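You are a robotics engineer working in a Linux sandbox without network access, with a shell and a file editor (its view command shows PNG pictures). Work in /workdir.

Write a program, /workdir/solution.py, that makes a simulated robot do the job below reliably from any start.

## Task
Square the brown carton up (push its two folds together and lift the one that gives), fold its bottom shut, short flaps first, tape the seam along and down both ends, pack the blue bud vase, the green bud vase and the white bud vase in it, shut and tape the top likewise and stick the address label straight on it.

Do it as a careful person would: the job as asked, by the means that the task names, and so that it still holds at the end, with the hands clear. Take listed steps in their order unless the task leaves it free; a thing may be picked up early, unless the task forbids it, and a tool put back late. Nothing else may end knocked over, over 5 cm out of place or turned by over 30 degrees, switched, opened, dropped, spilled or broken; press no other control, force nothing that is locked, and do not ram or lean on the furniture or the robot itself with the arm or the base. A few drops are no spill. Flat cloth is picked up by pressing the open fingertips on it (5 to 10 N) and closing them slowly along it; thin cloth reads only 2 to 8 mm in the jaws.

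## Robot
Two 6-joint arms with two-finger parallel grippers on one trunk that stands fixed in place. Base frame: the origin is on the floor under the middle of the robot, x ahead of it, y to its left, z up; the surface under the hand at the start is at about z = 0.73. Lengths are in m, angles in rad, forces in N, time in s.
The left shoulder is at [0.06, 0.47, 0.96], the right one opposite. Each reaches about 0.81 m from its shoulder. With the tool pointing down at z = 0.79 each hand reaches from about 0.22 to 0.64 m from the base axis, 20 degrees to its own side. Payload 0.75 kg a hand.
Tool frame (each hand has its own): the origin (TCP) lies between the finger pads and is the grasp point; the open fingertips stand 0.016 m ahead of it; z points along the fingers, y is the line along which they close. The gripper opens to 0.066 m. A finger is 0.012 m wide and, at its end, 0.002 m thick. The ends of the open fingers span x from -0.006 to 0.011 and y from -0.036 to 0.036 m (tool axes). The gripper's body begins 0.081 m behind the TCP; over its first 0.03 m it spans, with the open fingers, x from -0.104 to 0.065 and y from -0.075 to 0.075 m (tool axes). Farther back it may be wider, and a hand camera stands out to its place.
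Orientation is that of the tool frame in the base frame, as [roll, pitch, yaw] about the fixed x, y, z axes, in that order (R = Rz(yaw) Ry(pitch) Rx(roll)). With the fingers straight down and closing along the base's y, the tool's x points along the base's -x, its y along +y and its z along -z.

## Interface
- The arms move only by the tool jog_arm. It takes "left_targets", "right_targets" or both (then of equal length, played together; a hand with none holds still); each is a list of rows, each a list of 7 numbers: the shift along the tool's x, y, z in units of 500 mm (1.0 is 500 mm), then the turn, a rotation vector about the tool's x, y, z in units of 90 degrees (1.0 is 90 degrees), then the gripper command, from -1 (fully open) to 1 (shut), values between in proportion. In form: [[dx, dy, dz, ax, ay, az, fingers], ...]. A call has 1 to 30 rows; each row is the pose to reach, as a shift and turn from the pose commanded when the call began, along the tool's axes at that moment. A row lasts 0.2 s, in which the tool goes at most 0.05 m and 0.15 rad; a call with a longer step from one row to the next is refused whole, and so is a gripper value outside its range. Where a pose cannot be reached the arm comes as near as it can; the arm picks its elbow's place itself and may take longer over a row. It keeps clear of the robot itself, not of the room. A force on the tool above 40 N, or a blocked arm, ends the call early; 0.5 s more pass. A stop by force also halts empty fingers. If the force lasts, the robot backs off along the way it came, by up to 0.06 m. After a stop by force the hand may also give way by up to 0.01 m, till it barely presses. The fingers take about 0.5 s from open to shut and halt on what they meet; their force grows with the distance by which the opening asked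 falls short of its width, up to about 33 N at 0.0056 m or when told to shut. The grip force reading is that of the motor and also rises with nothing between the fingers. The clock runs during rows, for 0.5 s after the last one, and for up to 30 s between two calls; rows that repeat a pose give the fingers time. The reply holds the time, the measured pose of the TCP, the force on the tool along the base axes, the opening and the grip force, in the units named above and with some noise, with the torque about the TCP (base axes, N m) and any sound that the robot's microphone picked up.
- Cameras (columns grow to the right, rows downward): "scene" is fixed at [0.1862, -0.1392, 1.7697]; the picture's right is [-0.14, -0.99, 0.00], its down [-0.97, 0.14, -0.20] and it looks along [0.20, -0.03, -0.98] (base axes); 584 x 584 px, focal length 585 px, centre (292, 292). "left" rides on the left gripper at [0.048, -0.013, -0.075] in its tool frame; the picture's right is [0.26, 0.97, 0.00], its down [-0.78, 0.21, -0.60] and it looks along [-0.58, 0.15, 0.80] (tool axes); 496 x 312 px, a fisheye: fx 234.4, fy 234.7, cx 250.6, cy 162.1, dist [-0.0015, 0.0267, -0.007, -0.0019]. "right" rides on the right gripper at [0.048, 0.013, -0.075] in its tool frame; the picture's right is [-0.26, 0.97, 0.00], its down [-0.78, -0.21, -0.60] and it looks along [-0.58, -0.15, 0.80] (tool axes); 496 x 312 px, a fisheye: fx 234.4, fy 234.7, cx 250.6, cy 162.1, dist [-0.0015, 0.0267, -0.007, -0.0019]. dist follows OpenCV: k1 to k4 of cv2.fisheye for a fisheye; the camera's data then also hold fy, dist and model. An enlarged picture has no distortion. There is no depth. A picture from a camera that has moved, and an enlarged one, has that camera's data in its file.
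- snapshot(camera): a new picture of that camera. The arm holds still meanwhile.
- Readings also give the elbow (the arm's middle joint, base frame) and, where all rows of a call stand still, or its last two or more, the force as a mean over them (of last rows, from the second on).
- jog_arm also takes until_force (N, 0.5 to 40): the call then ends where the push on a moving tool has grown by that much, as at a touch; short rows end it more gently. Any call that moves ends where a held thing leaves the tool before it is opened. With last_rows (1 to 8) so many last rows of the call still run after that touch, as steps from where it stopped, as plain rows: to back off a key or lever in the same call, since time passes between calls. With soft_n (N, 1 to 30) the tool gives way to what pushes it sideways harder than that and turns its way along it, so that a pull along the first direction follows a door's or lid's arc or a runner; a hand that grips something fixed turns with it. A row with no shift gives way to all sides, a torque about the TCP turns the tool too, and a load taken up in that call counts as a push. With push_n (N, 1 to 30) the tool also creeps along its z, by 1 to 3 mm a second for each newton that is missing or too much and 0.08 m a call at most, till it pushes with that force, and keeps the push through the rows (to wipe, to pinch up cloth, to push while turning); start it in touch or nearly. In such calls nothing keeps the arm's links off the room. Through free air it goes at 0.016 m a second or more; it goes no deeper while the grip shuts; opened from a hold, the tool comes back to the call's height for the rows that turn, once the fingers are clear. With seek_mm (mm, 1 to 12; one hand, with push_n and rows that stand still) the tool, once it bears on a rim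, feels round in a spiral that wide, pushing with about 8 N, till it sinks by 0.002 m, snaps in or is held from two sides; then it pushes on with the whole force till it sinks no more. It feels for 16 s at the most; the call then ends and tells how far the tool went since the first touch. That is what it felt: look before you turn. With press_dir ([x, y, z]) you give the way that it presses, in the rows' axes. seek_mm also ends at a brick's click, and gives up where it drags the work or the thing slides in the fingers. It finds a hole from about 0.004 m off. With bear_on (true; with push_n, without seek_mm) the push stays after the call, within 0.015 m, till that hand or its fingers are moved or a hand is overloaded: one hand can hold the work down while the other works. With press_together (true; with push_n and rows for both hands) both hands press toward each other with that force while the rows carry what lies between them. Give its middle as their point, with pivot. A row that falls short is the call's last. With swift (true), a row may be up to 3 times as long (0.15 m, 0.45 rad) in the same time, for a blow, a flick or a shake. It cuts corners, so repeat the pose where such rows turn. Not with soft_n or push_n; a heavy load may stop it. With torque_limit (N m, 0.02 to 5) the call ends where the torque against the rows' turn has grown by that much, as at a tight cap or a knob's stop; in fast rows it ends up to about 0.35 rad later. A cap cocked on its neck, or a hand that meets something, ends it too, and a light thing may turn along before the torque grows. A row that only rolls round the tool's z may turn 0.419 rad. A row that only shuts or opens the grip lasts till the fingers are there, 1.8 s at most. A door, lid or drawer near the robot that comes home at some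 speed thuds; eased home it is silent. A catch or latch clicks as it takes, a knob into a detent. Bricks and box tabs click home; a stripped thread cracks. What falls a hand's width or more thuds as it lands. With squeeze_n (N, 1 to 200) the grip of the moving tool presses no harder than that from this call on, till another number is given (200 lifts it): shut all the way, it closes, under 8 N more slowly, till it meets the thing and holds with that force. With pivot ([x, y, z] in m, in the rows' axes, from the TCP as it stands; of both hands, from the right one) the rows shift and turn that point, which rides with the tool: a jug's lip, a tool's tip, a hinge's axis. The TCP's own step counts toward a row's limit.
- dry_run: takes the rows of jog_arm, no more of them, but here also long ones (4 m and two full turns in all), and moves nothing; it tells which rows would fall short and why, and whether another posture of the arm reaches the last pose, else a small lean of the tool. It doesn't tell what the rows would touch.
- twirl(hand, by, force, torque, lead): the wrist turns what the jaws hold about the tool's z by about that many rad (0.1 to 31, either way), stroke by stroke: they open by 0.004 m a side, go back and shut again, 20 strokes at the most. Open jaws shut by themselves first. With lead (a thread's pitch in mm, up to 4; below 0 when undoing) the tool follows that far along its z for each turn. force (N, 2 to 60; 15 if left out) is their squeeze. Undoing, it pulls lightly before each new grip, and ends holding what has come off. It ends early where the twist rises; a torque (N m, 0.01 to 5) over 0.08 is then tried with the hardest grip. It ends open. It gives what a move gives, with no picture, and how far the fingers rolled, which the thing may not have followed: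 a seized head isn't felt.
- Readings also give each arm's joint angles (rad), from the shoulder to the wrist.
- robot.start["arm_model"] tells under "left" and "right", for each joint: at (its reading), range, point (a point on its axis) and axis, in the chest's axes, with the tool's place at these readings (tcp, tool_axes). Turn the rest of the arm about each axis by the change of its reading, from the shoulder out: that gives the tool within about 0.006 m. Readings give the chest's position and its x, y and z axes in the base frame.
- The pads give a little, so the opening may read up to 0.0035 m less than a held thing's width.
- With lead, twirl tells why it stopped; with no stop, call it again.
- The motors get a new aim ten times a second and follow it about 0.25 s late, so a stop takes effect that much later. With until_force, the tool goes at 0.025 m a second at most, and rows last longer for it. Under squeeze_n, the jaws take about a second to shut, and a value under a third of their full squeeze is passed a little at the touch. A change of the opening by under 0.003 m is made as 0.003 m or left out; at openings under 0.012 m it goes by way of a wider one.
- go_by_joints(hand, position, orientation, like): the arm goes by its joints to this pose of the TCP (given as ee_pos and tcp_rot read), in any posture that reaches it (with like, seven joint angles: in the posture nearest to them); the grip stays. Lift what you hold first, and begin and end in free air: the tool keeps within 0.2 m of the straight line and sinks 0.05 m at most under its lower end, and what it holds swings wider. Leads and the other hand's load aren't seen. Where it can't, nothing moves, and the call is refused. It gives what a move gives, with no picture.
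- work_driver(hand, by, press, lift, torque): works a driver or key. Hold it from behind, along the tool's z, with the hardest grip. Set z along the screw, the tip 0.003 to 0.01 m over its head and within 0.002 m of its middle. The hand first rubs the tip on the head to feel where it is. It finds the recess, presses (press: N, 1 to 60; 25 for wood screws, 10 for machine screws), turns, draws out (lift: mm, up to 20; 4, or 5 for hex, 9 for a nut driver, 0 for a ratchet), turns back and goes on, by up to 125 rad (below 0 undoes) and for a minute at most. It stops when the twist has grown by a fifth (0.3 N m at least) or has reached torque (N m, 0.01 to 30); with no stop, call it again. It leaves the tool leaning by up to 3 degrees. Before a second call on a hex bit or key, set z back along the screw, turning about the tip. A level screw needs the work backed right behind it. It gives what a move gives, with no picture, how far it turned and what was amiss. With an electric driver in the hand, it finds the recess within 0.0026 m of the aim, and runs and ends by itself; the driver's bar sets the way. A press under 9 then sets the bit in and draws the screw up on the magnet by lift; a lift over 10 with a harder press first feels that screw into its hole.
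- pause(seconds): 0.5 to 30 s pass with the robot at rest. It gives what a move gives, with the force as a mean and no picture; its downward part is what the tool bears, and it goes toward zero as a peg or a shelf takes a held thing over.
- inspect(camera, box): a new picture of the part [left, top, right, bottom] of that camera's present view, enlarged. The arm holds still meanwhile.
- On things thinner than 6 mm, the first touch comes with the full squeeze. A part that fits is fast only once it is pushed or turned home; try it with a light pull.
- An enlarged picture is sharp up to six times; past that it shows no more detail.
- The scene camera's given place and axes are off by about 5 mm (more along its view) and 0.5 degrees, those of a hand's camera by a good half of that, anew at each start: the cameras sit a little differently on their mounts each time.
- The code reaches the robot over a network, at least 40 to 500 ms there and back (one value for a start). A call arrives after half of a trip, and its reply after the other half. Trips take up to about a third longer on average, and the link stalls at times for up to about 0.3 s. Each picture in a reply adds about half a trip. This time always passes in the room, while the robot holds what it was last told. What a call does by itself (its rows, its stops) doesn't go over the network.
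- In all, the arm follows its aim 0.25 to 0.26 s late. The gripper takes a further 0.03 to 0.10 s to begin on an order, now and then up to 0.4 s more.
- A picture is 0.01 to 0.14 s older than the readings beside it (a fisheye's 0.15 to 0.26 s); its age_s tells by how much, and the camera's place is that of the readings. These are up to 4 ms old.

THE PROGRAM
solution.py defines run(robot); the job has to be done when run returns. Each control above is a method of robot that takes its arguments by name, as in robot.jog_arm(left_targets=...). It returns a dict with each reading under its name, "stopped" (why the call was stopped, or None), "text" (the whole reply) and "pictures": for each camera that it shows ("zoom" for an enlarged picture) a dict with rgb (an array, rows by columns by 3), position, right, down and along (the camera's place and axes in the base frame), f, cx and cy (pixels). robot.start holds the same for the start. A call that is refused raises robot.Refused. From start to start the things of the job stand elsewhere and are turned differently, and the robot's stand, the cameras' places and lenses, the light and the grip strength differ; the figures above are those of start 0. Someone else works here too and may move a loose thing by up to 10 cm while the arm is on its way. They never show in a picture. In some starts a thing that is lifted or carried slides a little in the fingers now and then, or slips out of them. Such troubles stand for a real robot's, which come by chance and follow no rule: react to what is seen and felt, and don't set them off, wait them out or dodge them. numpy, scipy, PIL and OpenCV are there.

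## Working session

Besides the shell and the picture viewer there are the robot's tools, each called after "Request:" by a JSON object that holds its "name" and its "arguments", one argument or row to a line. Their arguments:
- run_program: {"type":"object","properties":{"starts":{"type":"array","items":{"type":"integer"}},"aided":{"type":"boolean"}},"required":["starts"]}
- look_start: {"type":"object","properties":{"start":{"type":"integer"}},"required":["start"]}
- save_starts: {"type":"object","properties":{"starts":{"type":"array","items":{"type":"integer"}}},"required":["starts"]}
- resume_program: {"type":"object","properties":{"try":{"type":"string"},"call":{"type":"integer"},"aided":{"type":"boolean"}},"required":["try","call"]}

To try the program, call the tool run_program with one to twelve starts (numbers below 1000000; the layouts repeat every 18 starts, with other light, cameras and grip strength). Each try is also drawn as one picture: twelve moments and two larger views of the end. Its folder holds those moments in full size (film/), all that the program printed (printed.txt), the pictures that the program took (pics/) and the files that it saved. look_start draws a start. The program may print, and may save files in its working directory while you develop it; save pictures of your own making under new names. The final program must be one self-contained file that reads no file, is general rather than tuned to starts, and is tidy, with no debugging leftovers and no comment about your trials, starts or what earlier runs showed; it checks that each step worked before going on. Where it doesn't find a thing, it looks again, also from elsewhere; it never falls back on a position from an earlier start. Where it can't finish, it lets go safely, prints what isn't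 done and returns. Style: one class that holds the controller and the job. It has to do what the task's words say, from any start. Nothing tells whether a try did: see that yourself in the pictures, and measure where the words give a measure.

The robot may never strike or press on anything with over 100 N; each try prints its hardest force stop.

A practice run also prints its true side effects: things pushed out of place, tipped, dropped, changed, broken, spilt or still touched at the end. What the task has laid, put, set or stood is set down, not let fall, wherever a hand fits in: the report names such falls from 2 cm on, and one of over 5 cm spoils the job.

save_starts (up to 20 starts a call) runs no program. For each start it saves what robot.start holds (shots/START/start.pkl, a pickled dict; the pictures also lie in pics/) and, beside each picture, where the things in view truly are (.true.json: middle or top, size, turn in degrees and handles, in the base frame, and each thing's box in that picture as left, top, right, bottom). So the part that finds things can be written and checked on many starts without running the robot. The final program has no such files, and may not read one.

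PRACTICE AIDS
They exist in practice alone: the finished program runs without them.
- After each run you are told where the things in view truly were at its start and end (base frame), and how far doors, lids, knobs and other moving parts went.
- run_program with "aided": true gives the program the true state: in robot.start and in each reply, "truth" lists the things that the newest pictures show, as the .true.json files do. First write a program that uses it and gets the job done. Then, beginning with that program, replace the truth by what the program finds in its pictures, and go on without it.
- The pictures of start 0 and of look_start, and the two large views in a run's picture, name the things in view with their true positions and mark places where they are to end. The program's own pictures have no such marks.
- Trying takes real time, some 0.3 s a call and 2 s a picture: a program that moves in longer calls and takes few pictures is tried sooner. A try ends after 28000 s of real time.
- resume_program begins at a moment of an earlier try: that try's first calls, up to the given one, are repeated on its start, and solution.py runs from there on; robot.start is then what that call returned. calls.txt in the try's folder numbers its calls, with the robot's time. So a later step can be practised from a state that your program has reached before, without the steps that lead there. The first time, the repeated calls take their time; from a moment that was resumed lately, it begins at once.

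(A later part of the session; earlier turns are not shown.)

```bash
cd /workdir && sleep 1; sed -n 461,900p solution.py
```

```text
    """The view with its camera carried along by the motion T."""
    axes = {name: T[:3, :3] @ view[name] for name in ('right', 'down', 'along')}
    return dict(view, position=apply(T, view['position']), **axes)


def sample(image, pixels):
    """Values of a one-channel image at these pixels; NaN outside it."""
    flat = np.asarray(pixels, np.float32).reshape(-1, 2) - 0.5
    padded = np.resize(flat, (len(flat) // 1000 + 1, 1000, 2))
    values = cv2.remap(image, padded, None, cv2.INTER_LINEAR, borderMode=cv2.BORDER_CONSTANT, borderValue=np.nan)
    return values.ravel()[:len(flat)].reshape(np.shape(pixels)[:-1])


def colours_at(view, points):
    pixels = project(view, points)
    return np.stack([sample(view['rgb'][..., k].astype(np.float32), pixels) for k in range(3)], axis=1) + 4


def table_colour(view):
    """The colour that the bare table has in a camera, scaled to a mean of one; None where it shows too little of it."""
    colours = colours_at(view, grid(np.linspace(0.3, 0.6, 30), np.linspace(-0.7, 0.15, 70), [TABLE]))
    colours = colours[np.isfinite(colours[:, 0]) & (colours.max(axis=1) < 255) & (colours.min(axis=1) > 60)]
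    if len(colours) < 100:
        return None
    colours = colours[colours[:, 2] > 0.85 * np.percentile(colours[:, 2], 95)]
    return np.median(colours / colours.mean(axis=1, keepdims=True), axis=0)


def tint_maps(rgb, white):
    """For each colour of the job, how much of it each pixel has, from 0 to 1; NaN on the dark grey robot."""
    image = (cv2.GaussianBlur(rgb.astype(np.float32), (0, 0), 0.7) + 4) / white.astype(np.float32)
    r, g, b = np.log(image).transpose(2, 0, 1)
    light = image.mean(axis=2) / np.percentile(image.mean(axis=2), 92)
    grey = (light < 0.45) & (r - b < 0.13) & (np.abs(g - r) < 0.25) & (b - g < 0.35)
    robot = cv2.dilate(cv2.morphologyEx(grey.astype(np.uint8), cv2.MORPH_OPEN, np.ones((3, 3))), np.ones((5, 5))) > 0
    maps = {'brown': (r - b) / 0.34, 'wood': (r - b) / 0.17, 'red': (r - g - 0.45) / 0.45,
            'blue': (b - r - 0.15) / 0.5, 'green': np.minimum(g - r - 0.08, g - b + 0.15) / 0.25}
    maps = {name: np.where(robot & (name in ('brown', 'wood')), np.nan, np.clip(value, 0, 1)).astype(np.float32)
            for name, value in maps.items()}
    maps['wood'] -= np.clip((r - b - 0.24) / 0.08, 0, 1)
    plain = np.clip(1 - (np.abs(r - b + 0.1) - 0.12) / 0.22, 0, 1) * np.clip((0.25 - g + r) / 0.15, 0, 1)
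    maps['white'] = (plain * np.clip((light - 0.25) / 0.2, 0, 1)).astype(np.float32)
    maps['navy'] = (np.clip((b - r - 0.1) / 0.12, 0, 1) * np.clip((0.6 - light) / 0.2, 0, 1)).astype(np.float32)
    maps['paper'] = (plain * np.clip((light - 0.15) / 0.7, 0, 1)).astype(np.float32)
    return maps


def rim(view, solid):
    """Indices of a convex solid's corners along its outline in a view."""
    rays = solid - view['position']
    axis = unit(rays.mean(axis=0))
    across = unit(np.cross(axis, view['down']))
    plane = rays @ np.array([across, np.cross(axis, across)]).T / np.maximum(rays @ axis, 1e-3)[:, None]
    return cv2.convexHull((1000 * plane).astype(np.float32), returnPoints=False).ravel()


def outline(view, solids, spacing):
    """Spots on the joint outline of solids: weights on their corners, pixels and outward normals."""
    corners, first = np.vstack(solids), 0
    cover = np.zeros((2 * view['rgb'].shape[0], 2 * view['rgb'].shape[1]), np.uint8)
    weights, pixels, normals = [], [], []
    for solid in solids:
        ring = rim(view, solid) + first
        ends, first = np.roll(ring, -1), first + len(solid)
        lengths = norm(corners[ends] - corners[ring])
        counts = np.ceil(lengths / spacing).astype(int)
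        edge = np.repeat(np.arange(len(ring)), counts)
        part = np.concatenate([(np.arange(n) + 0.5) / n for n in counts])
        spots = np.zeros((len(edge), len(corners)))
        spots[np.arange(len(edge)), ring[edge]], spots[np.arange(len(edge)), ends[edge]] = 1 - part, part
        at = project(view, spots @ corners)
        tangent = unit(project(view, spots @ corners + 0.01 * (corners[ends] - corners[ring])[edge]) - at)
        normal = tangent[:, ::-1] * [1, -1]
        normal *= np.sign(np.sum((at - at.mean(axis=0)) * normal))
        hull = cv2.convexHull(np.clip(2 * np.vstack([at, project(view, corners[ring])]), -4e3, 4e3).astype(np.int32))
        cv2.fillConvexPoly(cover, hull, 1)
        long = lengths[edge] > min(0.005, lengths.max() / 2)
        weights, pixels, normals = weights + [spots[long]], pixels + [at[long]], normals + [normal[long]]
    weights, pixels, normals = np.vstack(weights), np.vstack(pixels), np.vstack(normals)
    cover = cover.astype(np.float32)
    bare = (sample(cover, 2 * (pixels + 1.5 * normals)) < 0.5) & (sample(cover, 2 * (pixels + 4 * normals)) < 0.5)
    return weights[bare], pixels[bare], normals[bare]


def find_edges(view, tint, solids, reach, spacing=0.008):
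    """Where the tint really ends, within reach (m) of each outline spot; also how many spots are in view."""
    weights, pixels, normals = outline(view, solids, spacing)
    span = np.clip(reach * view['f'] / norm(np.vstack(solids).mean(axis=0) - view['position']), 2, 40)
    steps = np.arange(-span, span + 0.1, 0.25)
    line = pixels[:, None] + steps[None, :, None] * normals[:, None]
    image, side = view['maps'][tint], 1.5 * normals[:, None]
    drop = sample(image, line - side) - sample(image, line + side)
    seen = np.isfinite(drop[:, len(steps) // 2])
    drop = np.nan_to_num(drop)
    best = (drop * (1 - 0.4 * np.abs(steps) / span)).argmax(axis=1)
    near = drop * (np.abs(steps - steps[best][:, None]) <= 2)
    peak = np.maximum(near - 0.6 * near.max(axis=1, keepdims=True), 0) + 1e-9
    found = pixels + (peak @ steps / peak.sum(axis=1))[:, None] * normals
    good = seen & (near.max(axis=1) > 0.3)
    return {'weights': weights[good], 'pixels': found[good], 'normals': normals[good], 'seen': int(seen.sum())}


def edge_errors(view, corners, edges):
    """How far (mm) the outline lies from the edges found."""
    points = edges['weights'] @ corners
    pixels = np.sum((project(view, points) - edges['pixels']) * edges['normals'], axis=1)
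    return pixels * norm(points - view['position']) * 1000 / view['f']


def softened(errors):
    """Errors, given in units of a tolerance, so that those far beyond it count for little in a fit."""
    return np.sign(errors) * np.sqrt(np.log1p(errors ** 2))


def refine(views, tint, shape, guess, spread, reaches=(0.012, 0.006, 0.003)):
    """Fits a shape's numbers to its outline in views. Gives them, and the share and count of spots that fit."""
    guess, spread = np.asarray(guess, float), np.asarray(spread, float)
    p = guess
    for reach in reaches:
        edges = [find_edges(view, tint, shape(p), reach) for view in views]

        def errors(numbers):
            corners = np.vstack(shape(numbers))
            return np.concatenate([edge_errors(view, corners, found) for view, found in zip(views, edges)])

        def misfit(numbers):
            return np.concatenate([250 * reach * softened(errors(numbers) / (250 * reach)),
                                   3 * (numbers - guess) / spread])

        p = least_squares(misfit, p, x_scale=spread, max_nfev=12).x
    hits = int(np.sum(np.abs(errors(p)) < 2))
    return p, hits / max(1, sum(found['seen'] for found in edges)), hits


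def seek(views, tint, shape, guess, reach, turns, cell=0.004):
    """Tries a shape at every turn and place within reach of a guess (x, y, yaw, ...); gives the best and its score."""
    guess = np.asarray(guess, float)
    corners = np.vstack(shape(guess))
    height, band = corners[:, 2].mean(), max(3, round(0.02 / cell)) | 1
    half = int((1.5 * norm(corners[:, :2] - guess[:2]).max() + 0.03) / cell)
    slack = int(reach / cell)
    axis = np.arange(-half - slack, half + slack + 1) * cell
    plane = np.stack(np.broadcast_arrays(guess[0] + axis, guess[1] + axis[:, None], height), axis=-1)
    images = [np.nan_to_num(2 * sample(view['maps'][tint], project(view, plane)) - 1) for view in views]
    best = (-np.inf, guess)
    for turn in turns:
        p = guess + turn * (np.arange(len(guess)) == 2)
        score, solids = 0, shape(p)
        for view, image in zip(views, images):
            inside = np.zeros((2 * half + 1, 2 * half + 1), np.uint8)
            for solid in solids:
                rays = solid - view['position']
                hit = view['position'] + rays * ((height - view['position'][2]) / np.minimum(rays[:, 2:], -0.02))
                cells = np.round((hit[:, :2] - guess[:2]) / cell + half).astype(np.int32)
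                cv2.fillConvexPoly(inside, cv2.convexHull(cells), 1)
            kernel = np.ones((band, band))
            core, around = inside.astype(np.float32), (cv2.dilate(inside, kernel) - inside).astype(np.float32)
            core -= 0.7 * cv2.erode(inside, kernel)
            template = core / core.sum() - around / max(around.sum(), 1)
            score = score + cv2.matchTemplate(image, template, cv2.TM_CCORR) / 2
        _, top, _, spot = cv2.minMaxLoc(score / len(views))
        if top > best[0]:
            p[:2] += (np.array(spot) - slack) * cell
            best = (top, p)
    return best[1], best[0]


def seek_gun(views, guess, reach, hypotheses):
    """Tries the tape gun in some lies and directions. Gives the best, with the scores of its red parts and roll."""
    turns, fits = np.arange(-88, 89, 4) * DEG, []
    for lie, yaw in hypotheses:
        place, red = seek(views, 'red', partial(gun_shape, lie=lie), [*guess[:2], yaw], reach, turns)
        fits.append((place, lie, red, seek(views, 'brown', partial(roll_shape, lie=lie), place, 0.008, [0])[1]))
    return max(fits, key=lambda fit: fit[2] + fit[3])


def changed(before, after, blocks):
    """The share of the blocks' tops that looks different in two views."""
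    square = grid(*[np.linspace(-0.7, 0.7, 6)] * 2, [1])
    points = np.vstack([apply(T, square * np.take(half, [0, -2, -1])) for T, half in blocks])
    return np.mean(norm(np.log(colours_at(before, points) / colours_at(after, points))) > 0.2)


def seen_mean(values):
    """Each row's mean over the values that were in view; NaN where under a third were."""
    seen = np.isfinite(values).sum(axis=1)
    return np.where(3 * seen >= values.shape[1], np.nansum(values, axis=1) / np.maximum(seen, 1), np.nan)


def seek_vase(views, colour, centre, reach, height, cell=0.003):
    """Tries a vase at every place within reach: glaze with the brown sleeve round it. Gives its foot or None."""
    axis = np.arange(-reach, reach + cell / 2, cell)
    feet = grid(centre[0] + axis, centre[1] + axis, [0])
    feet[:, 2] = height(feet)
    glaze = np.vstack([RING[::4] * 0.017 + 0.036 * Z, RING[2::4] * 0.01 + 0.044 * Z])
    scores = []
    for view in views:
        facing = RING[RING @ unit((view['position'] - centre) * [1, 1, 0]) > -0.2]
        sleeve = np.vstack([facing * 0.026 + 0.022 * Z, facing[::2] * 0.0265 + 0.012 * Z])
        inner, outer, brown = (seen_mean(sample(view['maps'][tint], project(view, feet[:, None] + spots)))
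                               for tint, spots in ((colour, glaze), (colour, sleeve), ('brown', sleeve)))
        scores.append((inner - outer) * (0.3 + 0.7 * brown))
    scores = np.nansum(scores, axis=0) / np.maximum(np.isfinite(scores).sum(axis=0), min(2, len(views)))
    x, y, z = feet[scores.argmax()]
    spot, share, _ = refine(views, colour, lambda p: vase_shape([*p, z], colour), [x, y], [0.01, 0.01], (0.005, 0.003))
    return np.array([*spot, z]) if scores.max() > 0.55 and share > 0.2 else None


def vase_below(view, foot):
    """Finds a vase close below a hand by its round edges: throat, lip and sleeve. Gives its foot or None."""
    edges = ((0.005, 0.0605), (0.0085, 0.07), (0.0115, 0.07), (0.0255, 0.03))
    rings = [np.vstack([RING * (radius + side) + height * Z for radius, height in edges]) for side in (-0.0008, 0.0008)]
    for cell in (0.001, 0.0002):
        feet = foot + cell * grid(range(-18, 19), range(-18, 19), [0])
        inner, outer = (np.log(colours_at(view, np.vstack(feet[:, None] + ring))) for ring in rings)
        scores = np.nan_to_num(np.minimum(norm(inner - outer), 0.4)).reshape(len(feet), -1).mean(axis=1)
        foot = feet[scores.argmax()]
    return foot if scores.max() > 0.2 else None


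# ---------------------------------------------------------------- calibration

# What may be off: the scene camera's pose; for each arm its six joint readings and its camera's mount.
ERRORS = {'scene': slice(0, 6), 'left': slice(6, 18), 'right': slice(18, 30)}
ARM_SPREAD = [*np.array([1.6, 0.8, 0.8, 4, 2, 2.5]) * DEG] + [0.002] * 3 + [0.25 * DEG] * 3
ERROR_SPREAD = np.array([0.004, 0.004, 0.01] + [0.4 * DEG] * 3 + 2 * ARM_SPREAD)
MOUNT = {side: np.array([0.048, 0.013 * SIGN[side], -0.075]) for side in SIDES}
# With the tool pointing down, the joints' errors may lean a hand, but they shift its fingertips by millimetres only.
DOWNWARD = {side: postures(side, pose([0.38, -0.22 * SIGN[side], 0.85], tool(0, 90)))[0] for side in SIDES}


def corrected(view, errors):
    """A view as it was given, with its camera put where it really was."""
    camera, own = view['camera'], errors[ERRORS[view['camera']]]
    if camera == 'scene':
        at = pose(view['position'])
        return moved(view, at @ twist(own) @ inverse(at))
    true, read = (forward(camera, q) @ pose(MOUNT[camera]) for q in (view['q'] + own[:6], view['q']))
    return moved(view, true @ twist(own[6:]) @ inverse(read))


def trace_flat(view, place):
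    """The outline of the flat carton in a view whose camera may be several degrees off; None if it doesn't fit."""
    spot, _ = seek([view], 'brown', flat_shape, place, 0.09, np.arange(-12, 13, 3) * DEG, 0.005)
    frame = lying(*spot, FLAT_SKEW)

    def shape(p):
        return placed(frame @ twist(p), FLAT_CARTON)

    p, share, hits = refine([view], 'brown', shape, np.zeros(6), [0.03] * 3 + [0.1] * 3, (0.016, 0.01, 0.005, 0.003))
    return find_edges(view, 'brown', shape(p), 0.003) if share > 0.5 and hits > 25 else None


def calibrate(sightings, places, errors):
    """Fits the errors and the flat carton's places to sightings (view, number of the place, edges)."""
    def misfit(numbers, tolerance):
        corners = [np.vstack(flat_shape(place)) for place in numbers[30:].reshape(-1, 3)]
        outlines = [edge_errors(corrected(view, numbers), corners[k], edges) / tolerance
                    for view, k, edges in sightings]
        damped = [softened(e) * np.sqrt(80 / max(len(e), 25)) for e in outlines]
        shifts = [(forward(side, q + numbers[ERRORS[side]][:6]) - forward(side, q))[:3, 3] / 0.004
                  for side, q in DOWNWARD.items()]
        return np.concatenate(damped + shifts + [numbers[:30] / ERROR_SPREAD])

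    scale = np.concatenate([ERROR_SPREAD, np.tile([0.01, 0.01, 0.03], len(places))])
    numbers = np.concatenate([errors, np.ravel(places)])
    for tolerance in (10, 3, 1):
        numbers = least_squares(misfit, numbers, x_scale=scale, max_nfev=20, args=(tolerance,)).x
    return numbers[:30], list(numbers[30:].reshape(-1, 3))


# ---------------------------------------------------------------- the room, and hand poses for the steps

TABLE_BLOCK = (pose([0.6, 0, TABLE - 0.1]), np.array([0.45, 1.5, 0.1]))
EASEL = (pose([0.736, 0, 0.837], spin(1, 29 * DEG)), np.array([0.05, 1.5, 0.15]))
UNKNOWN = (pose([0.42, -0.2, TABLE]), np.array([0.2, 0.6, 0.1]))  # stands in for the things till they are found
WALL_GAP = 0.64  # from the flat carton to the wall on the right
# The robot's platform and the arms' feet, with the distance that it keeps from them.
BODY = [(pose([-0.03, 0, 0.7]), np.array([0.218, 0.62, 0.116])),
        (pose([0.06, 0.47, 0.87]), np.array([0.075, 0.075, 0.1])),
        (pose([0.06, -0.47, 0.87]), np.array([0.075, 0.075, 0.1]))]
PARK = {side: postures(side, pose(SHOULDER[side] + 0.25 * toward(SIGN[side] * 1.1) + 0.04 * Z,
                                  tool(SIGN[side] * 1.1, 90)))[0] for side in SIDES}


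def viewpoints(side, target, distance, pitches):
    """Easy postures in which a hand's camera has a point in the free part of its picture, from farther if need be."""
    found = []
    for stretch, drop in ((1, 0), (1.15, 7), (1.3, 15), (1.45, 22)):
        sight = MOUNT[side] + stretch * distance * unit([-0.36, -0.09 * SIGN[side], 0.93])
        for turn, pitch, roll in itertools.product(range(-60, 61, 20), pitches, range(-135, 181, 45)):
            R = tool(bearing(target - SHOULDER[side]) + turn * DEG, pitch - drop, roll)
            found += [q for q in postures(side, pose(target - R @ sight, R))[:1] if ease(q) > 0.15 and abs(q[3]) < 1.7]
        if len(found) > 30:
            break
    return np.array(found).reshape(-1, 6)


def spare(points, blocks):
    return min(block_distance(block, points).min() for block in blocks)


def leeway(side, poses, opening, blocks):
    """How much an arm has to spare along poses, among the blocks and in its joints (a radian counts as 0.1 m)."""
    qs = easiest(side, poses)
    if qs is None:
        return -1.0
    return min(0.1 * ease(qs), room(side, qs, blocks, hand_points(side, opening)).min())


def best_of(candidates, margins):
    """The candidate whose least margin is the greatest, and that margin."""
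    best = (None, -np.inf)
    for candidate in candidates:
        least = np.inf
        for margin in margins(candidate):
            least = min(least, margin)
            if least <= best[1]:
                break
        else:
            best = (candidate, least)
    return best


# Squaring. The floor frame lies on the table under the lower long wall; x runs from the left fold to the right one.

def floor_frame(place):
    skew = place[3] if len(place) > 3 else FLAT_SKEW
    return level(*(place[:2] - HALF_W * np.cos(skew) * toward(place[2])[:2]), TABLE, place[2])


def skewed(place, skew):
    """The place (x, y, yaw, skew) that a lying carton has when it is opened so far."""
    return np.array([*apply(floor_frame(place), HALF_W * np.cos(skew) * X)[:2], place[2], skew])


def backstop(roll, u, height, pitch=56):
    """The shut left hand behind the left fold."""
    return tip_at([u, 0, height], tool(0, pitch, roll), 0.002)


def backstop_way(G, roll):
    return [G @ backstop(roll, *spot)
            for spot in ((-0.112, 0.1), (-0.115, 0), (-0.1, 0), (-0.106, 0.011, 46), (-0.125, 0.1))]


def lifter(u, height, pitch=72):
    """The open right hand with its lower fingertip at the right fold."""
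    return tip_at([u, 0, height], tool(np.pi, pitch, 90), 0.002, -WIDE / 2)


def raising(degrees, pitch=72):
    """The right hand on the arc that the right fold takes as the carton opens."""
    radius = 2 * HALF_W - np.interp(degrees, [2, 20], [0, 0.001])
    height = np.interp(degrees, [2, 20], [0.005, CARD]) + radius * np.sin(degrees * DEG)
    return lifter(0.0985 + radius * np.cos(degrees * DEG), height, pitch)


def bending(degrees, gap=0.0):
    """Past square the fold would bite the finger in it, so the other finger goes on, on the upper wall."""
    spot = [0.033 + 2 * HALF_W * np.cos(degrees * DEG), 0, 2 * CARD + 2 * HALF_W * np.sin(degrees * DEG) + gap]
    return tip_at(spot, tool(np.pi, 96, 90), 0.002, WIDE / 2)


def raising_push(degrees):
    """The push on that fold: against the creases, and along the wall so that the carton neither tips nor slides off."""
    c, s = np.cos(degrees * DEG), np.sin(degrees * DEG)
    across = np.interp(degrees, [2, 25, 70, 128, 135], [0, 3, 5, 6, 8])
    along = np.interp(degrees, [2, 6, 25, 45, 75, 88, 100, 120], [9, 16, 15, 11, 7, 22, 22, 9])
    return across * np.array([-s, 0, c]) - along * np.array([c, 0, s])


def holding(roll, degrees):
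    """The left hand's pose and push while the carton opens; it leans back to keep clear of the rising wall."""
    part = np.interp(degrees, [50, 90], [0, 1])
    return (backstop(roll, -0.1015 - 0.003 * part, 0.002 + 0.009 * part, 56 - 10 * part), np.array([4, 0, -1]))


def dragging(place, height):
    """The open right hand upright on the flat carton."""
    return level(*place[:2], TABLE, place[2]) @ tip_at([0.025, 0, height], tool(np.pi / 2, 90))


def dragging_way(place, site):
    """That hand's poses and pushes. The carton turns with it only while it slides, so it also runs in small circles."""
    parts = np.linspace(0, 1, 13 + int(abs(site[2] - place[2]) / (1.3 * DEG)))[:, None]
    phase = np.arange(len(parts))[:, None] * np.pi / 4
    radius = min(0.007, 0.05 * abs(site[2] - place[2])) * np.minimum(1, np.minimum(phase, phase[::-1]) / np.pi)
    places = place + np.minimum(1.15 * parts, 1) * (site - place) + radius * (np.cos(phase) * X + np.sin(phase) * Y)
    pulls = 2.5 * unit(np.diff(places, axis=0) * [1, 1, 0])
    return [(dragging(spot, 0.0095), pull - 6 * Z) for spot, pull in zip(places[1:], pulls)]


def pushing_way(board, turn, distance, pitch, roll):
    """The open right hand's poses to slide the board along one of its axes: down before it (three), along, and away."""
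    way = toward(board[2] + turn * np.pi / 2)
    edge, R = [*board[:2], TABLE + 0.009] - way * BOARD_HALF[turn % 2], tool(bearing(way), pitch, roll)
    spots = ((-0.02, 0.07), (-0.015, 0.02), (-0.012, 0), (distance, 0), (distance - 0.01, 0.003), (-0.005, 0.09))
    return [tip_at(edge + way * along + up * Z, R, 0.007 if roll else -0.001) for along, up in spots]


def plan_push(flat, board, distance, fixed, vases):
    """The best way (turn, pitch, roll) to slide the board so far to the left, and the margin that squaring then has."""
    def margins(push):
        poses = pushing_way(board, push[0], distance, *push[1:])
        yield 0.015 - 0.0001 * abs(push[1] - 58) - 0.00001 * push[2]
        yield leeway('right', poses, WIDE, fixed)
        yield leeway('right', poses[:3], WIDE, vases)

    best = (None, -np.inf)
    for turn in range(4):
        slide = distance * toward(board[2] + turn * np.pi / 2)
        slid = [(shifted(T, slide), half) for T, half in board_blocks(board) + vases]
        if slide[1] > 0.4 * distance and spare(apply(slid[0][0], BOARD_POINTS), fixed) > 0.005:
            push, margin = best_of(itertools.product([turn], (58, 50, 65, 72), (0, 180)), margins)
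            if margin > 0.002:
                best = max(best, (push, plan_squaring(flat, fixed + slid)[1]), key=lambda pair: pair[1])
    return best


def pinching(hinge, heading, pitch, roll=-90, skew=0):
    """The right hand on a long flap that points toward it. Askew, the hand turns in its pads' plane."""
    R = tool(heading, pitch, roll)
    return tip_at(hinge - R[:, 2] * 0.022, R @ spin(1, skew * DEG), 0)


def standing_way(tube, frame, roll, skew, pitch):
    """That hand's poses to the lying carton's upper flap (four), on till the carton stands in a frame, and away."""
    hinge = apply(lying(*tube), [HALF_W * np.cos(tube[3]), HALF_W * np.sin(tube[3]) + CARD / 2, LONG_H])
    end = apply(frame, [0, -HALF_W - CARD / 2, LONG_H - 0.0005])
    heading, turned, top = tube[2] + np.pi / 2, bearing(-frame[:3, 1]), max(end[2], 0.86) + 0.073
    back = 0.05 * toward(heading)
    spots = [(hinge + offset, heading, pitch) for offset in (0.06 * Z - back, -0.008 * Z - back, -0.008 * Z, 0 * Z)]
    spots += [([*hinge[:2], top], heading, 70), ([*end[:2], top], turned, 97), (end, turned, 95),
              (end + 0.09 * Z, turned, 85)]
    return [pinching(*spot, roll, skew) for spot in spots]


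OPENING_POSES = [lifter(0.255, 0), *map(raising, (20, 45, 70, 90)), *map(bending, (90, 112, 135))]
FLAT_POINTS = grid(np.linspace(-0.165, 0.165, 12), np.linspace(-0.114, 0.114, 9), [0.006])
```

```bash
cd /workdir && sed -n 901,1420p solution.py
```

```text
BOARD_POINTS = grid(*[np.linspace(-1, 1, 11)] * 2, [0]) * BOARD_HALF
LEFT_WALL = grid(np.linspace(0, 0.13, 8), np.linspace(-0.112, 0.112, 11), [0])
LEANING_POINTS = np.vstack(LEFT_WALL @ spin(1, np.arange(92, 137, 11) * DEG)) + [-0.103, 0, 0]


def squaring_margins(place, site, blocks):
    """Yields the margins (m) of dragging the flat carton from its place to a site and of squaring it there."""
    G = floor_frame(site)
    yield 0.03 - 0.01 * norm(site[:2] - place[:2]) - 0.002 * abs(site[2] - place[2])
    flat = apply(level(*site[:2], TABLE, site[2]), FLAT_POINTS)
    yield min(flat[:, 0].min() - 0.2, apply(G, [[-0.115, 0, 0], [0.25, 0, 0]])[:, 0].min() - 0.28)
    yield spare(np.vstack([flat, apply(G, LEANING_POINTS)]), blocks)
    yield max(leeway('left', backstop_way(G, roll), 0, blocks) for roll in (-90, 90))
    yield leeway('right', [G @ T for T in OPENING_POSES], WIDE, blocks)
    hinge, heading = apply(G, [0, -LONG_H, 0.135]), site[2] + np.pi / 2
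    yield leeway('right', [pinching(hinge - toward(heading) * back, heading, 30) for back in (0.05, 0)], WIDE, blocks)
    way = [spare(apply(level(*p[:2], TABLE, p[2]), FLAT_POINTS), blocks) for p in np.linspace(place, site, 6)]
    yield min(way) if min(way) < way[0] - 0.002 else np.inf


def best_site(ranges, favourite, margins):
    """The site (x, y, yaw) with the best margins, on a grid and then on a finer one round its best."""
    sites = grid(*ranges)
    site, _ = best_of(sites[np.argsort(norm((sites - favourite) * [1, 1, 0.1]))], margins)
    return best_of(site + grid(*[np.array([0, -1, 1, -2, 2]) * (values[1] - values[0]) / 3 for values in ranges]),
                   margins)


def plan_squaring(place, blocks):
    ranges = np.arange(0.34, 0.48, 0.018), np.arange(-0.36, -0.15, 0.018), np.arange(-105, -49, 9) * DEG
    return best_site(ranges, [0.39, -0.28, -1.35], lambda site: squaring_margins(place, site, blocks))


# Flaps, tape and turning over; all in the frame of the standing carton. A waypoint is a pose and a push.

NEAR, FRONT, FAR, BACK = range(4)
STRADDLE, TWO_TIPS, TUCKING = 0.034, 0.05, 0.052  # openings
TUCKING_SLIDE = 0.009  # how far the empty carton gives way to the finger that tucks its far flap
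CLAMP, LIFTING_CLAMP = 7, 10  # forces
WORK_SITE = np.array([0.4, -0.19, 147 * DEG])


def on_flap(flap, degrees, radius, gap):
    """A spot over a flap's outer face, and the push there that bends the flap so far."""
    out, c, s = toward(flap * np.pi / 2), np.cos(degrees * DEG), np.sin(degrees * DEG)
    half, height, width = (HALF_W, LONG_H, 1) if flap % 2 else (HALF_L, SHORT_H, 0.45)
    face, moment = out * c + Z * s, width * np.interp(degrees, [-30, 0, 25, 90, 135], [-0.22, 0, 0.21, 0.35, 0.45])
    spot = out * (half + CARD / 2) + Z * height + (Z * c - out * s) * radius + face * (CARD / 2 + gap)
    return spot, -face * moment / radius


def spreading(side, degrees):
    """A half open hand astride a long flap, its inner finger on the flap."""
    flap, R = (BACK, tool(np.pi, 45)) if side == 'left' else (FRONT, tool(0, 70))
    spot, push = on_flap(flap, degrees, 0.047, -CARD)
    return tip_at(spot + 0.03 * X, R, y=-STRADDLE / 2), push * (degrees < 0)


def folding_short(side, degrees, gap=0.0):
    flap, R = (NEAR, tool(np.pi, 40)) if side == 'left' else (FAR, tool(0, np.interp(degrees, [0, 90], [62, 85]), 90))
    spot, push = on_flap(flap, degrees, 0.045, gap + 0.0025)
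    return tip_at(spot, R), push


def tucking(flap, x, depth, force=0, opening=TUCKING):
    """The right hand upright astride an end wall, its inner fingertip on the short flap so far from the middle."""
    middle = toward(flap * np.pi / 2) * (x + opening / 2) + [0, -0.002, SHORT_H - depth]
    return tip_at(middle, tool(0, 90, 90)), -Z * force


def folding_long(side, degrees, gap=0.0):
    flap, R = (BACK, tool(135 * DEG, 40)) if side == 'left' else (FRONT, tool(-90 * DEG, 33))
    spot, push = on_flap(flap, degrees, 0.05, gap + 0.003)
    return tip_at(spot + 0.02 * X, R), push


def holding_down(opening, roll, force, gap=0.0):
    """The left hand with a fingertip on the shut back flap; opened and rolled level, it holds the front one too."""
    return tip_at([0.02, -0.017, LONG_H + CARD / 2 + gap], tool(135 * DEG, 40, roll), 0.007, opening / 2), -Z * force


def holding_aside(y, gap=0.0, down=0, along=0):
    """The left hand with both fingertips on the back flap, lying low so that the tape gun can pass."""
    return tip_at([0.03, y, LONG_H + CARD / 2 + gap], tool(120 * DEG, 30), 0.007), along * X - down * Z


def clamping(side, y, z, gap=0.0, force=0):
    """A shut hand on an end wall."""
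    R = tool(-192 * DEG, 48) if side == 'left' else tool(-28 * DEG, 48)
    return tip_at([-SIGN[side] * (HALF_L + CARD + gap), y, z], R, -0.001), SIGN[side] * force * X


def laid(site):
    """The place of a carton that has been laid on its back wall from a site."""
    return np.array([*apply(standing(site, False), -0.032 * Y)[:2], site[2] - np.pi, np.pi / 2])


def towing_way(box, site, upright, flap, roll, skew):
    """A hand's poses to pinch an upright long flap, to draw the carton by it to a site, and away."""
    hinge = toward(flap * np.pi / 2) * (HALF_W + CARD / 2) + LONG_H * Z
    hand = pinching(hinge, flap * np.pi / 2, 90 - box[4 + flap] / DEG, roll, skew)
    way = [standing(place, upright) @ hand for place in np.linspace(box[:3], site, 6)]
    return [raised(way[0], 0.06), *way, raised(way[-1], 0.06)]


GUN_GRASP, GUN_OPENING = pose([-0.185, 0.0335, -0.009], tool(0, 51, 180)), 0.053
GUN_POINTS = np.vstack([drum(GUN_HUB, (0.055, -0.028), (0.055, 0.028))[::2],
                        grid((0.012, -0.03), (-0.012, 0.03), (-0.028, 0.028)),
                        grid((-0.2, -0.25, -0.3), (0.022, 0.045), (-0.015, 0.015))])
# Where the roller's axis is when it touches an end wall or the top.
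ROLLER_OUT, ROLLER_UP = HALF_L + CARD + 0.012, CARD / 2 + 0.012
# The heights at which to try sticking the tape on an end wall: for its end, and just under the edge.
LEG_STARTS = (-0.039, -0.038, -0.037, -0.033, -0.028, -0.024)
LEG_TOPS = (-0.012, -0.012, -0.015, -0.009, -0.012, -0.019, -0.024)
LEG_MIDDLE, LEG_ENDS = -0.03, (-0.042, -0.04, -0.042, -0.04, -0.036, -0.03)


def gun_at(x, height, degrees, y=0.0):
    """The upright gun, its roller so high above the long hinges and its handle so far above the way ahead."""
    nose = -np.cos(degrees * DEG) * X - np.sin(degrees * DEG) * Z
    return pose([x, y, LONG_H + height], np.column_stack([nose, np.cross(Y, nose), Y]))


def on_handle(place, lie, pitch, roll, lean=0):
    """The right hand's poses down to the end of a fallen gun's handle. It points to the nose, and may lean aside."""
    spot = apply(gun_frame(place, lie), HANDLE_END) + (GUN_LIES[lie].rise + 0.0002 * abs(lean)) * Z
    hand = pose(spot, spin(2, place[2]) @ spin(0, lean * DEG) @ tool(0, pitch, roll))
    return [above('right', hand, 0.1), raised(hand, 0.04), hand]


def tipping(place, degrees):
    """The motion of a gun that stands on edge, as it tips so far to its right."""
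    edge = level(*place[:2], TABLE, place[2]) @ pose(-0.022 * np.sign(degrees) * Y)
    return edge @ pose(0 * Z, spin(0, degrees * DEG)) @ inverse(edge)


def tipping_way(place, lie, sense, pitch, roll):
    """That hand's poses down to such a gun (three), and on till the gun is past its balance."""
    down = on_handle(place, lie, pitch, roll)
    return down + [tipping(place, sense * degrees) @ down[2] for degrees in range(9, 46, 9)]


def hanging_way(place, lie, pitch, roll, lean):
    """That hand's poses down to a fallen gun (three), and up till the gun hangs from it."""
    down, upright = on_handle(place, lie, pitch, roll, lean), on_handle(place, lie, 90, roll, lean / 2)[2]
    return down + [above('right', down[2], 0.12), within_reach('right', above('right', upright, 0.31))]


def laying_way(place, roll):
    """That hand's poses to stand the hanging gun on its nose and then to lower the handle round it."""
    nose, handle = np.array([0.012, 0, -0.028]), [-0.274, 0.0335, 0.036]
    arc = [gun_frame(place) @ pose(nose + spin(1, up * DEG) @ handle, tool(0, 86 - 0.27 * up, roll))
           for up in range(84, -1, -7)]
    return [raised(arc[0], 0.04), *arc]


def far_elbow(frame, degrees, grasp=GUN_GRASP):
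    """How far the elbow is bent with the gun at the far wall. A nearly stretched arm misreads forces."""
    return max((q[2] for q in postures('right', frame @ gun_at(-0.14, LEG_TOPS[0], degrees) @ grasp)), default=0.0)


TAPE_WAY = [gun_at(-0.135, 0.05, 100, 0.06), gun_at(-0.14, LEG_ENDS[0], 114), gun_at(-0.1, 0.014, 85),
            gun_at(-0.04, 0.014, 85), gun_at(0.02, 0.014, 83), gun_at(0.06, 0.014, 70), gun_at(0.1, 0.014, 55),
            gun_at(0.14, LEG_ENDS[0], 28)]
CARTON_ROOM = np.vstack([grid(np.linspace(-0.105, 0.105, 9), (-half, half), [height - LONG_H])
                         for half, height in ((0.086, 0.004), (0.088, 0.04), (0.1, 0.075))])
WORK_POSES = {'left': [[spreading('left', 18), spreading('left', -28)],
                       [folding_short('left', 0, 0.03), folding_short('left', 95)],
                       [folding_long('left', -10, 0.02), folding_long('left', 90), holding_down(TWO_TIPS, 0, 0),
                        holding_aside(-0.028)],
                       [clamping('left', 0, 0.08, 0.03), clamping('left', 0, 0.02, 0.025), clamping('left', 0, 0.02)]],
              'right': [[folding_short('right', 0, 0.03), tucking(FAR, 0.07, -0.05), tucking(NEAR, 0.07, 0.035)],
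                        [folding_long('right', -10, 0.02), folding_long('right', 90)],
                        [clamping('right', 0, 0.08, 0.03), clamping('right', 0, 0.02, 0.025),
                         clamping('right', 0, 0.02)]]}


def work_margins(site, blocks, edge):
    """Yields the margins (m) of the work on the standing carton at a site, with the table's edge at x = edge."""
    frames = [standing(site, upright) for upright in (True, False)]
    yield 0.03 - 0.03 * norm(site[:2] - WORK_SITE[:2]) - 0.005 * abs(site[2] - WORK_SITE[2])
    yield apply(frames[0], [HALF_L, HALF_W, 0])[0] - edge + 0.03
    yield 0.07 * (far_elbow(frames[1], 120) - 0.84)
    yield spare(apply(frames[0], CARTON_ROOM), blocks)
    for side in SIDES:
        for k, way in enumerate(WORK_POSES[side], 1):
            for frame in frames[:1] if k == len(WORK_POSES[side]) else frames:
                yield leeway(side, carry(frame, way), STRADDLE, blocks)


def plan_work(blocks, edge):
    ranges = np.arange(0.37, 0.45, 0.015), np.arange(-0.26, -0.15, 0.015), np.arange(130, 165, 6) * DEG
    return best_site(ranges, WORK_SITE, lambda site: work_margins(site, blocks, edge))


# Vases. A vase's frame lies in its foot, x toward the heading of the hand that holds it.

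NECK_OPENING = 0.046
VASE_POINTS = drum(0 * Z, (VASE_RADIUS, 0), (VASE_RADIUS, 0.03))[::2]
# Where the vases go: close round the middle, so that the short flaps can be bent down past them. With each: the hand's
# heading and pitches, for its camera to stay inside the flaps, and the side from which the vase is slid into place.
SLOTS = [((-0.021, 0.034), 90, (80, 72, 64), (0.004, -0.007)), ((-0.021, -0.034), -90, (80, 72, 64), (0.004, 0.004)),
         ((0.024, 0.002), -90, (89,), (0.014, 0))]


def on_neck(pitch, back=0.0):
    """A hand with the middle of its fingertips where a vase's neck begins."""
    R = tool(0, pitch)
    return tip_at(0.058 * Z - back * R[:, 2], R, 0.001)


def vase_frame(foot, heading):
    return level(*foot, heading)


def best_hold(side, foot, pitches, blocks):
    """The heading and pitch with which a hand best takes or leaves a vase, and the margin that it has."""
    def margins(hold):
        yield 0.03 - 0.004 * abs(wrap(hold[0] - ahead)) - 0.0004 * (pitches[0] - hold[1])
        way = [on_neck(hold[1], 0.06), on_neck(hold[1]), raised(on_neck(hold[1]), 0.035)]
        yield leeway(side, carry(vase_frame(foot, hold[0]), way), NECK_OPENING, blocks)

    ahead = bearing(foot - SHOULDER[side])
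    return best_of([(ahead + turn * DEG, pitch) for pitch in pitches for turn in (0, 20, -20, 45, -45, 80, -80)],
                   margins)


def packing_way(slot, skew):
    """The vase's frames in the carton's frame, from above the flaps down into its slot."""
    (x, y), heading, _, (dx, dy) = slot
    floor, turn = CARD - LONG_H, spin(2, (heading + skew) * DEG)
    lean = -np.sign(x) * np.interp(abs(x + dx), [0.02, 0.04], [4, 10]) * DEG
    return [pose([x + dx, y + dy, floor + up], spin(1, lean) @ turn) for up in (0.185, 0.105, 0.05, 0.009)] + [
        pose([x, y, floor], spin(1, -np.sign(x) * 4 * DEG) @ turn)]


def plan_relay(pitch, pitches, board, edge, blocks):
    """A free spot on the board or the table where the left hand can set a vase down for the right one."""
    def margins(spot):
        yield 0.03 - 0.02 * abs(spot[0] - 0.36) - 0.02 * abs(spot[1])
        inside = -block_distance((board[0], BOARD_HALF + Z), spot)
        yield (inside - 0.012) if inside > 0 else min(-inside - 0.02, spot[0] - edge - 0.02)
        yield spare(spot + 0.02 * Z + VASE_POINTS, blocks) - 0.005
        yield best_hold('right', spot, pitches, blocks)[1]
        yield best_hold('left', spot, (pitch,), blocks)[1]

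    spots = grid(np.arange(0.3, 0.48, 0.015), np.arange(-0.12, 0.1, 0.015), [TABLE])
    spots[block_distance(board, spots + 0.005 * Z) < 0, 2] = BOARD_TOP
    return best_of(spots[np.argsort(norm(spots[:, :2] - [0.36, 0]))], margins)


# The label. Its frame lies in its middle, x toward the end that the left hand does not hold.

LABEL_PLACE = level(0, -0.032, LONG_H + CARD / 2, np.pi)
LABEL_OPENING = 0.022


def on_label(skew, pitch, lean, back=0.0, up=0.0):
    """The left hand on one end of the label, which leans on the other. Askew, the hand turns in its pads' plane."""
    tip = spin(1, lean * DEG) @ (-0.068 * X) + spin(1, pitch * DEG) @ (-0.022 * X) + [LABEL_HALF[0] - back, 0, up]
    return tip_at(tip, tool(0, pitch, -90) @ spin(1, skew * DEG))


def peeling_way(skew):
    return [on_label(skew, 28, *spot)
            for spot in ((0, 0.042, -0.007), (0, 0.002, -0.007), (0,), (20,), (35,), (35, 0.01, 0.03))]


def sticking_way(skew, pitch):
    return [on_label(skew, pitch, *spot)
            for spot in ((pitch + 7, 0, 0.03), (pitch + 7,), (25,), (12,), (0,), (0, 0.03, 0.014))]


def pressing(x, y, gap=0.0, force=0):
    """The shut right hand on the label."""
    return tip_at([x, y, gap], tool(150 * DEG, 66), -0.001), -Z * force
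# ---------------------------------------------------------------- controller and job

class Trouble(Exception):
    """A step did not go as planned."""


# What an arm was last told: the joint readings aimed at, the way each joint last ran, the push and the pose sent.
Order = namedtuple('Order', 'aim sense push sent')
COLOURS = ('blue', 'green', 'white')
# The angles that the short and the long flaps may have: open, sprung back or shut.
FLAP_STATES = ((0, 0), (55, 0), (86, 0), (88, 55), (90, 90))
BOARD_SLIDE = 0.04
NO_PUSH = np.zeros(3)
# What a hand holds: its name, mass, centre of weight and outer points, and the hand's pose in that thing's frame.
Load = namedtuple('Load', 'name mass centre points grasp')
NO_LOAD = Load(None, 0.0, np.zeros(3), np.zeros((0, 3)), np.eye(4))


class Packer:
    def __init__(self, robot):
        self.robot = robot
        self.q, self.opening, self.heard = {}, {}, []
        self.read(robot.start)
        self.errors = np.zeros(len(ERROR_SPREAD))
        self.order = {side: Order(q, np.zeros(6), NO_PUSH, forward(side, q)) for side, q in self.q.items()}
        self.leads = {side: np.zeros((2, 6)) for side in SIDES}
        self.grip = {side: WIDE for side in SIDES}
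        self.load = {side: NO_LOAD for side in SIDES}
        self.whites = {camera: [] for camera in ERRORS}
        self.scene = None
        self.blocks = {'robot': BODY, 'easel': [EASEL], 'unknown': [UNKNOWN]}
        self.sightings, self.places, self.vases, self.slots = [], [], {}, list(SLOTS)
        self.tube = self.box = self.board = self.board_home = self.label = self.gun = self.edge = self.site = None
        self.watched = self.floors = self.peeling = self.gun_home = self.fallen = None
        self.lifted = self.upright = self.stands = self.retrying = False
        self.lie = FACE_UP

    # ------------------------------------------------------------ moving

    def read(self, reply):
        for side in SIDES:
            self.q[side] = np.delete(np.array(reply[side + '_joint angles'], float), 2)
            self.opening[side] = reply[side + '_opening']
        self.heard += re.findall(r'heard:.*', reply['text'])
        return reply

    def offsets(self, side):
        return self.errors[ERRORS[side]][:6]

    def at(self, side):
        return forward(side, self.q[side] + self.offsets(side))

    def goal(self, side):
        return forward(side, self.order[side].aim + self.offsets(side))

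    def next_order(self, side, last, aim, push):
        """The order that brings the soft joints to an aim, against their friction, the weights and a push."""
        sense = np.clip(last.sense + (aim - last.aim) / 0.002, -1, 1)
        sag, bend = (give(side, aim, force, self.load[side][1:3]) for force in (NO_PUSH, push))
        friction = sense * (JOINT_FRICTION + LOAD_FRICTION * np.abs(sag))
        lead = (self.leads[side][0] * (1 - sense) + self.leads[side][1] * (1 + sense)) / 2
        sent = np.clip(aim + bend + friction + lead, JOINT_LOW + 0.01, JOINT_HIGH - 0.01)
        return Order(aim, sense, push, forward(side, sent))

    def learn(self, side, run):
        """Corrects the leads of the joints that have just run through free air."""
        miss = np.clip(self.order[side].aim - self.q[side], -0.008, 0.008)
        self.leads[side] += 0.6 * miss * np.array([run < -0.005, run > 0.005])

    def send_by_joints(self, side, order):
        reply = self.read(self.robot.go_by_joints(
            hand=side, position=order.sent[:3, 3].tolist(), like=np.insert(order.aim, 2, 0).tolist(),
            orientation=Rotation.from_matrix(order.sent[:3, :3]).as_euler('xyz').tolist()))
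        self.order[side] = order
        return reply

    def resume(self):
        """After a stop the robot has dropped its commands, so both arms take up their orders again."""
        for side in SIDES:
            self.send_by_joints(side, self.order[side])

    def check_loads(self, reply):
        """Halts when a thing has slipped. It counts as gone unless the shutting fingers have caught it again."""
        for side, load in self.load.items():
            slipped = f'({side} hand): the held thing left' in reply['text'] and self.grip[side] == 0
            if slipped or load.mass and self.opening[side] < 0.008:
                self.load[side], self.fallen = NO_LOAD, apply(self.at(side), load.centre)
                self.order[side] = self.next_order(side, self.order[side], self.q[side], NO_PUSH)
                self.resume()
                self.play({side: [self.order[side]] * 5})
                if load.mass and self.opening[side] > 0.008:
                    self.load[side] = load
                raise Trouble(f'the {side} hand has lost its hold')

    @staticmethod
    def as_row(step, opening):
        return np.r_[step[:3, 3] / 0.5, rotation_vector(step[:3, :3]) / (90 * DEG), 1 - 2 * opening / WIDE].tolist()

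    def play(self, orders, grips=(), **options):
        """Plays equally long lists of orders as rows, and goes on once after a stop."""
        done, stops, count = 0, 0, len(next(iter(orders.values())))
        before = dict(self.grip)
        self.grip.update(grips)
        openings = {side: np.linspace(before[side], self.grip[side], count + 1)[1:] for side in orders}
        while done < count:
            rows = {}
            for side in orders:
                steps = [inverse(self.order[side].sent) @ order.sent for order in orders[side][done:done + 30]]
                rows[side + '_targets'] = list(map(self.as_row, steps, openings[side][done:]))
            reply = self.read(self.robot.jog_arm(**rows, **options))
            short = re.search(r'out of reach.*?row (\d+)', reply['text'])
            row = short or re.search(r'in row (\d+)', reply['text'])
            played = max(int(row.group(1)) - 3 if row else 0, 0) if short or reply['stopped'] else 30
            done = min(done + played, count)
            if played:
                self.order.update({side: orders[side][done - 1] for side in orders})
            self.check_loads(reply)
            if short or reply['stopped']:
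                stops += 1
                self.resume()
            if short:
                wider = 0.006 * ('body' in reply['text'])
                self.blocks['robot'] = [(T, half + wider) for T, half in self.blocks['robot']]
                raise Trouble('an arm fell short of a pose')
            if stops > 1:
                raise Trouble('an arm was stopped: ' + str(reply['stopped']))

    def glide(self, step=0.03, grips=(), free=False, **paths):
        """Moves the hands in step along straight lines through poses, each alone or paired with a push."""
        paths = {side: path if isinstance(path, list) else [path] for side, path in paths.items()}
        poses, pushes = {side: [self.goal(side)] for side in paths}, {side: [self.order[side].push] for side in paths}
        for k in range(max(map(len, paths.values()))):
            ends = {side: split(path[min(k, len(path) - 1)]) for side, path in paths.items()}
            count = 1 + int(max(max(*np.divide(apart(poses[side][-1], T), (step, 0.1)),
                                    norm(push - pushes[side][-1]) / 5)
                                for side, (T, push) in ends.items()))
            for side, (T, push) in ends.items():
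                poses[side] += between(poses[side][-1], T, count)
                pushes[side] += list(np.linspace(pushes[side][-1], push, count + 1)[1:])
        orders = {}
        for side in paths:
            offsets = self.offsets(side)
            qs = follow(side, self.order[side].aim + offsets, [within_reach(side, T) for T in poses[side][1:]])
            if qs is None or np.any(qs - offsets < JOINT_LOW - 0.1) or np.any(qs - offsets > JOINT_HIGH + 0.1):
                raise Trouble(f'the {side} arm cannot reach a pose')
            orders[side] = [self.order[side]]
            for q, push in zip(qs, pushes[side][1:]):
                orders[side].append(self.next_order(side, orders[side][-1], q - offsets, push))
        self.play(self.in_short_rows(orders), grips)
        for side in paths if free else ():
            self.learn(side, orders[side][-1].aim - orders[side][max(-4, -len(orders[side]))].aim)

    @staticmethod
    def in_short_rows(orders):
        """The orders after the first, with more between them wherever a row would be too long."""
        rows = {side: [] for side in orders}
        for k in range(1, len(next(iter(orders.values())))):
            steps = [(*apart(way[k - 1].sent, way[k].sent), np.abs(way[k].aim - way[k - 1].aim).max())
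                     for way in orders.values()]
            count = 1 + int(np.divide(steps, (0.048, 0.145, 0.16)).max())
            for side, way in orders.items():
                rows[side] += [way[k]._replace(sent=T) for T in between(way[k - 1].sent, way[k].sent, count)]
        return rows

    def settle(self, step=0.03, grips=(), **paths):
        """Glides through free air and learns from where the joints come to rest."""
        self.glide(step, grips, True, **paths)

    def fingers(self, side, opening, squeeze=200):
        """Opens or shuts a hand, and waits till shutting fingers have come to rest."""
        self.grip[side] = opening
        self.play({side: [self.order[side]] * 2}, squeeze_n=squeeze)
        before = np.inf
        while not opening and 0.001 < self.opening[side] < before - 0.0005:
            before = self.opening[side]
            self.wait(0.5)

    def hold(self, side, name, mass, centre, points, grasp):
        """Notes that a hand holds a thing, whose centre of weight and outer points are given in its own frame."""
        self.load[side] = Load(name, mass, apply(inverse(grasp), centre), apply(inverse(grasp), points), grasp)
        self.blocks.pop(name, None)

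    def let_go(self, side, opening):
        self.load[side] = NO_LOAD
        with suppress(Trouble):
            self.glide(**{side: self.goal(side)})
        self.fingers(side, opening)

    def wait(self, seconds):
        self.read(self.robot.pause(seconds=seconds))

    def obstacles(self, without=()):
        return [block for name, blocks in self.blocks.items() if name not in without for block in blocks]

    def clearances(self, side, qs):
        """Distance of an arm from each obstacle and from the other arm (rows), for postures (columns)."""
        points = np.vstack([hand_points(side, self.grip[side]), self.load[side].points])
        both = [qs if each == side else self.order[each].aim[None] + self.offsets(each) for each in SIDES]
        return np.vstack([room(side, qs, self.obstacles() + [TABLE_BLOCK], points), arm_gap(*both) + 0.01])

    def route(self, side, start, end):
        """Postures to pass on the way to the end, so that the arm comes no nearer to anything than it must."""
        needed = np.minimum(self.clearances(side, np.array([start, end])).min(axis=1), 0.025)

        def slack(stations):
            qs = np.vstack([np.linspace(a, b, 3 + int(np.abs(b - a).max() / 0.06))
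                            for a, b in zip([start] + stations, stations)])
            return (self.clearances(side, qs).min(axis=1) - needed).min()

        def lifted(q, angle):
            return [np.maximum(q - angle * np.eye(6)[1], JOINT_LOW + 0.1)] if angle else []

        lifts = sorted(itertools.product((0, 0.15, 0.35, 0.6), repeat=2), key=sum)
        best = (-np.inf, None)
        for middle, (first, last) in itertools.product(([], [PARK[side]]), lifts):
            stations = lifted(start, first) + middle + lifted(end, last) + [end]
            best = max(best, (slack(stations), stations), key=lambda pair: pair[0])
            if best[0] > -0.002:
                break
        if best[0] < -0.015:
            raise Trouble(f'the {side} arm finds no free way')
        return best[1]

    def trace(self, side, q):
        """Glides gently to a posture along the way that the joints take."""
        start = self.order[side].aim + self.offsets(side)
        qs = np.linspace(start, q, 2 + int(np.abs(q - start).max() / 0.09))
        self.settle(0.04, **{side: list(forward(side, qs[1:]))})

    def swing(self, side, q, halvings=3):
        """Goes straight by the joints to a posture, in shorter stretches where it is far or the robot refuses."""
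        last, reply = self.order[side], None
        if np.abs(q - last.aim).max() < 2.6:
            with suppress(self.robot.Refused):
                reply = self.send_by_joints(side, self.next_order(side, last, q - self.offsets(side), NO_PUSH))
                self.check_loads(reply)
        if reply is None and halvings:
            for stop in ((last.aim + self.offsets(side) + q) / 2, q):
                self.swing(side, stop, halvings - 1)
        elif reply is None:
            self.trace(side, q)
        elif reply['stopped']:
            self.order[side] = last
            self.resume()
```

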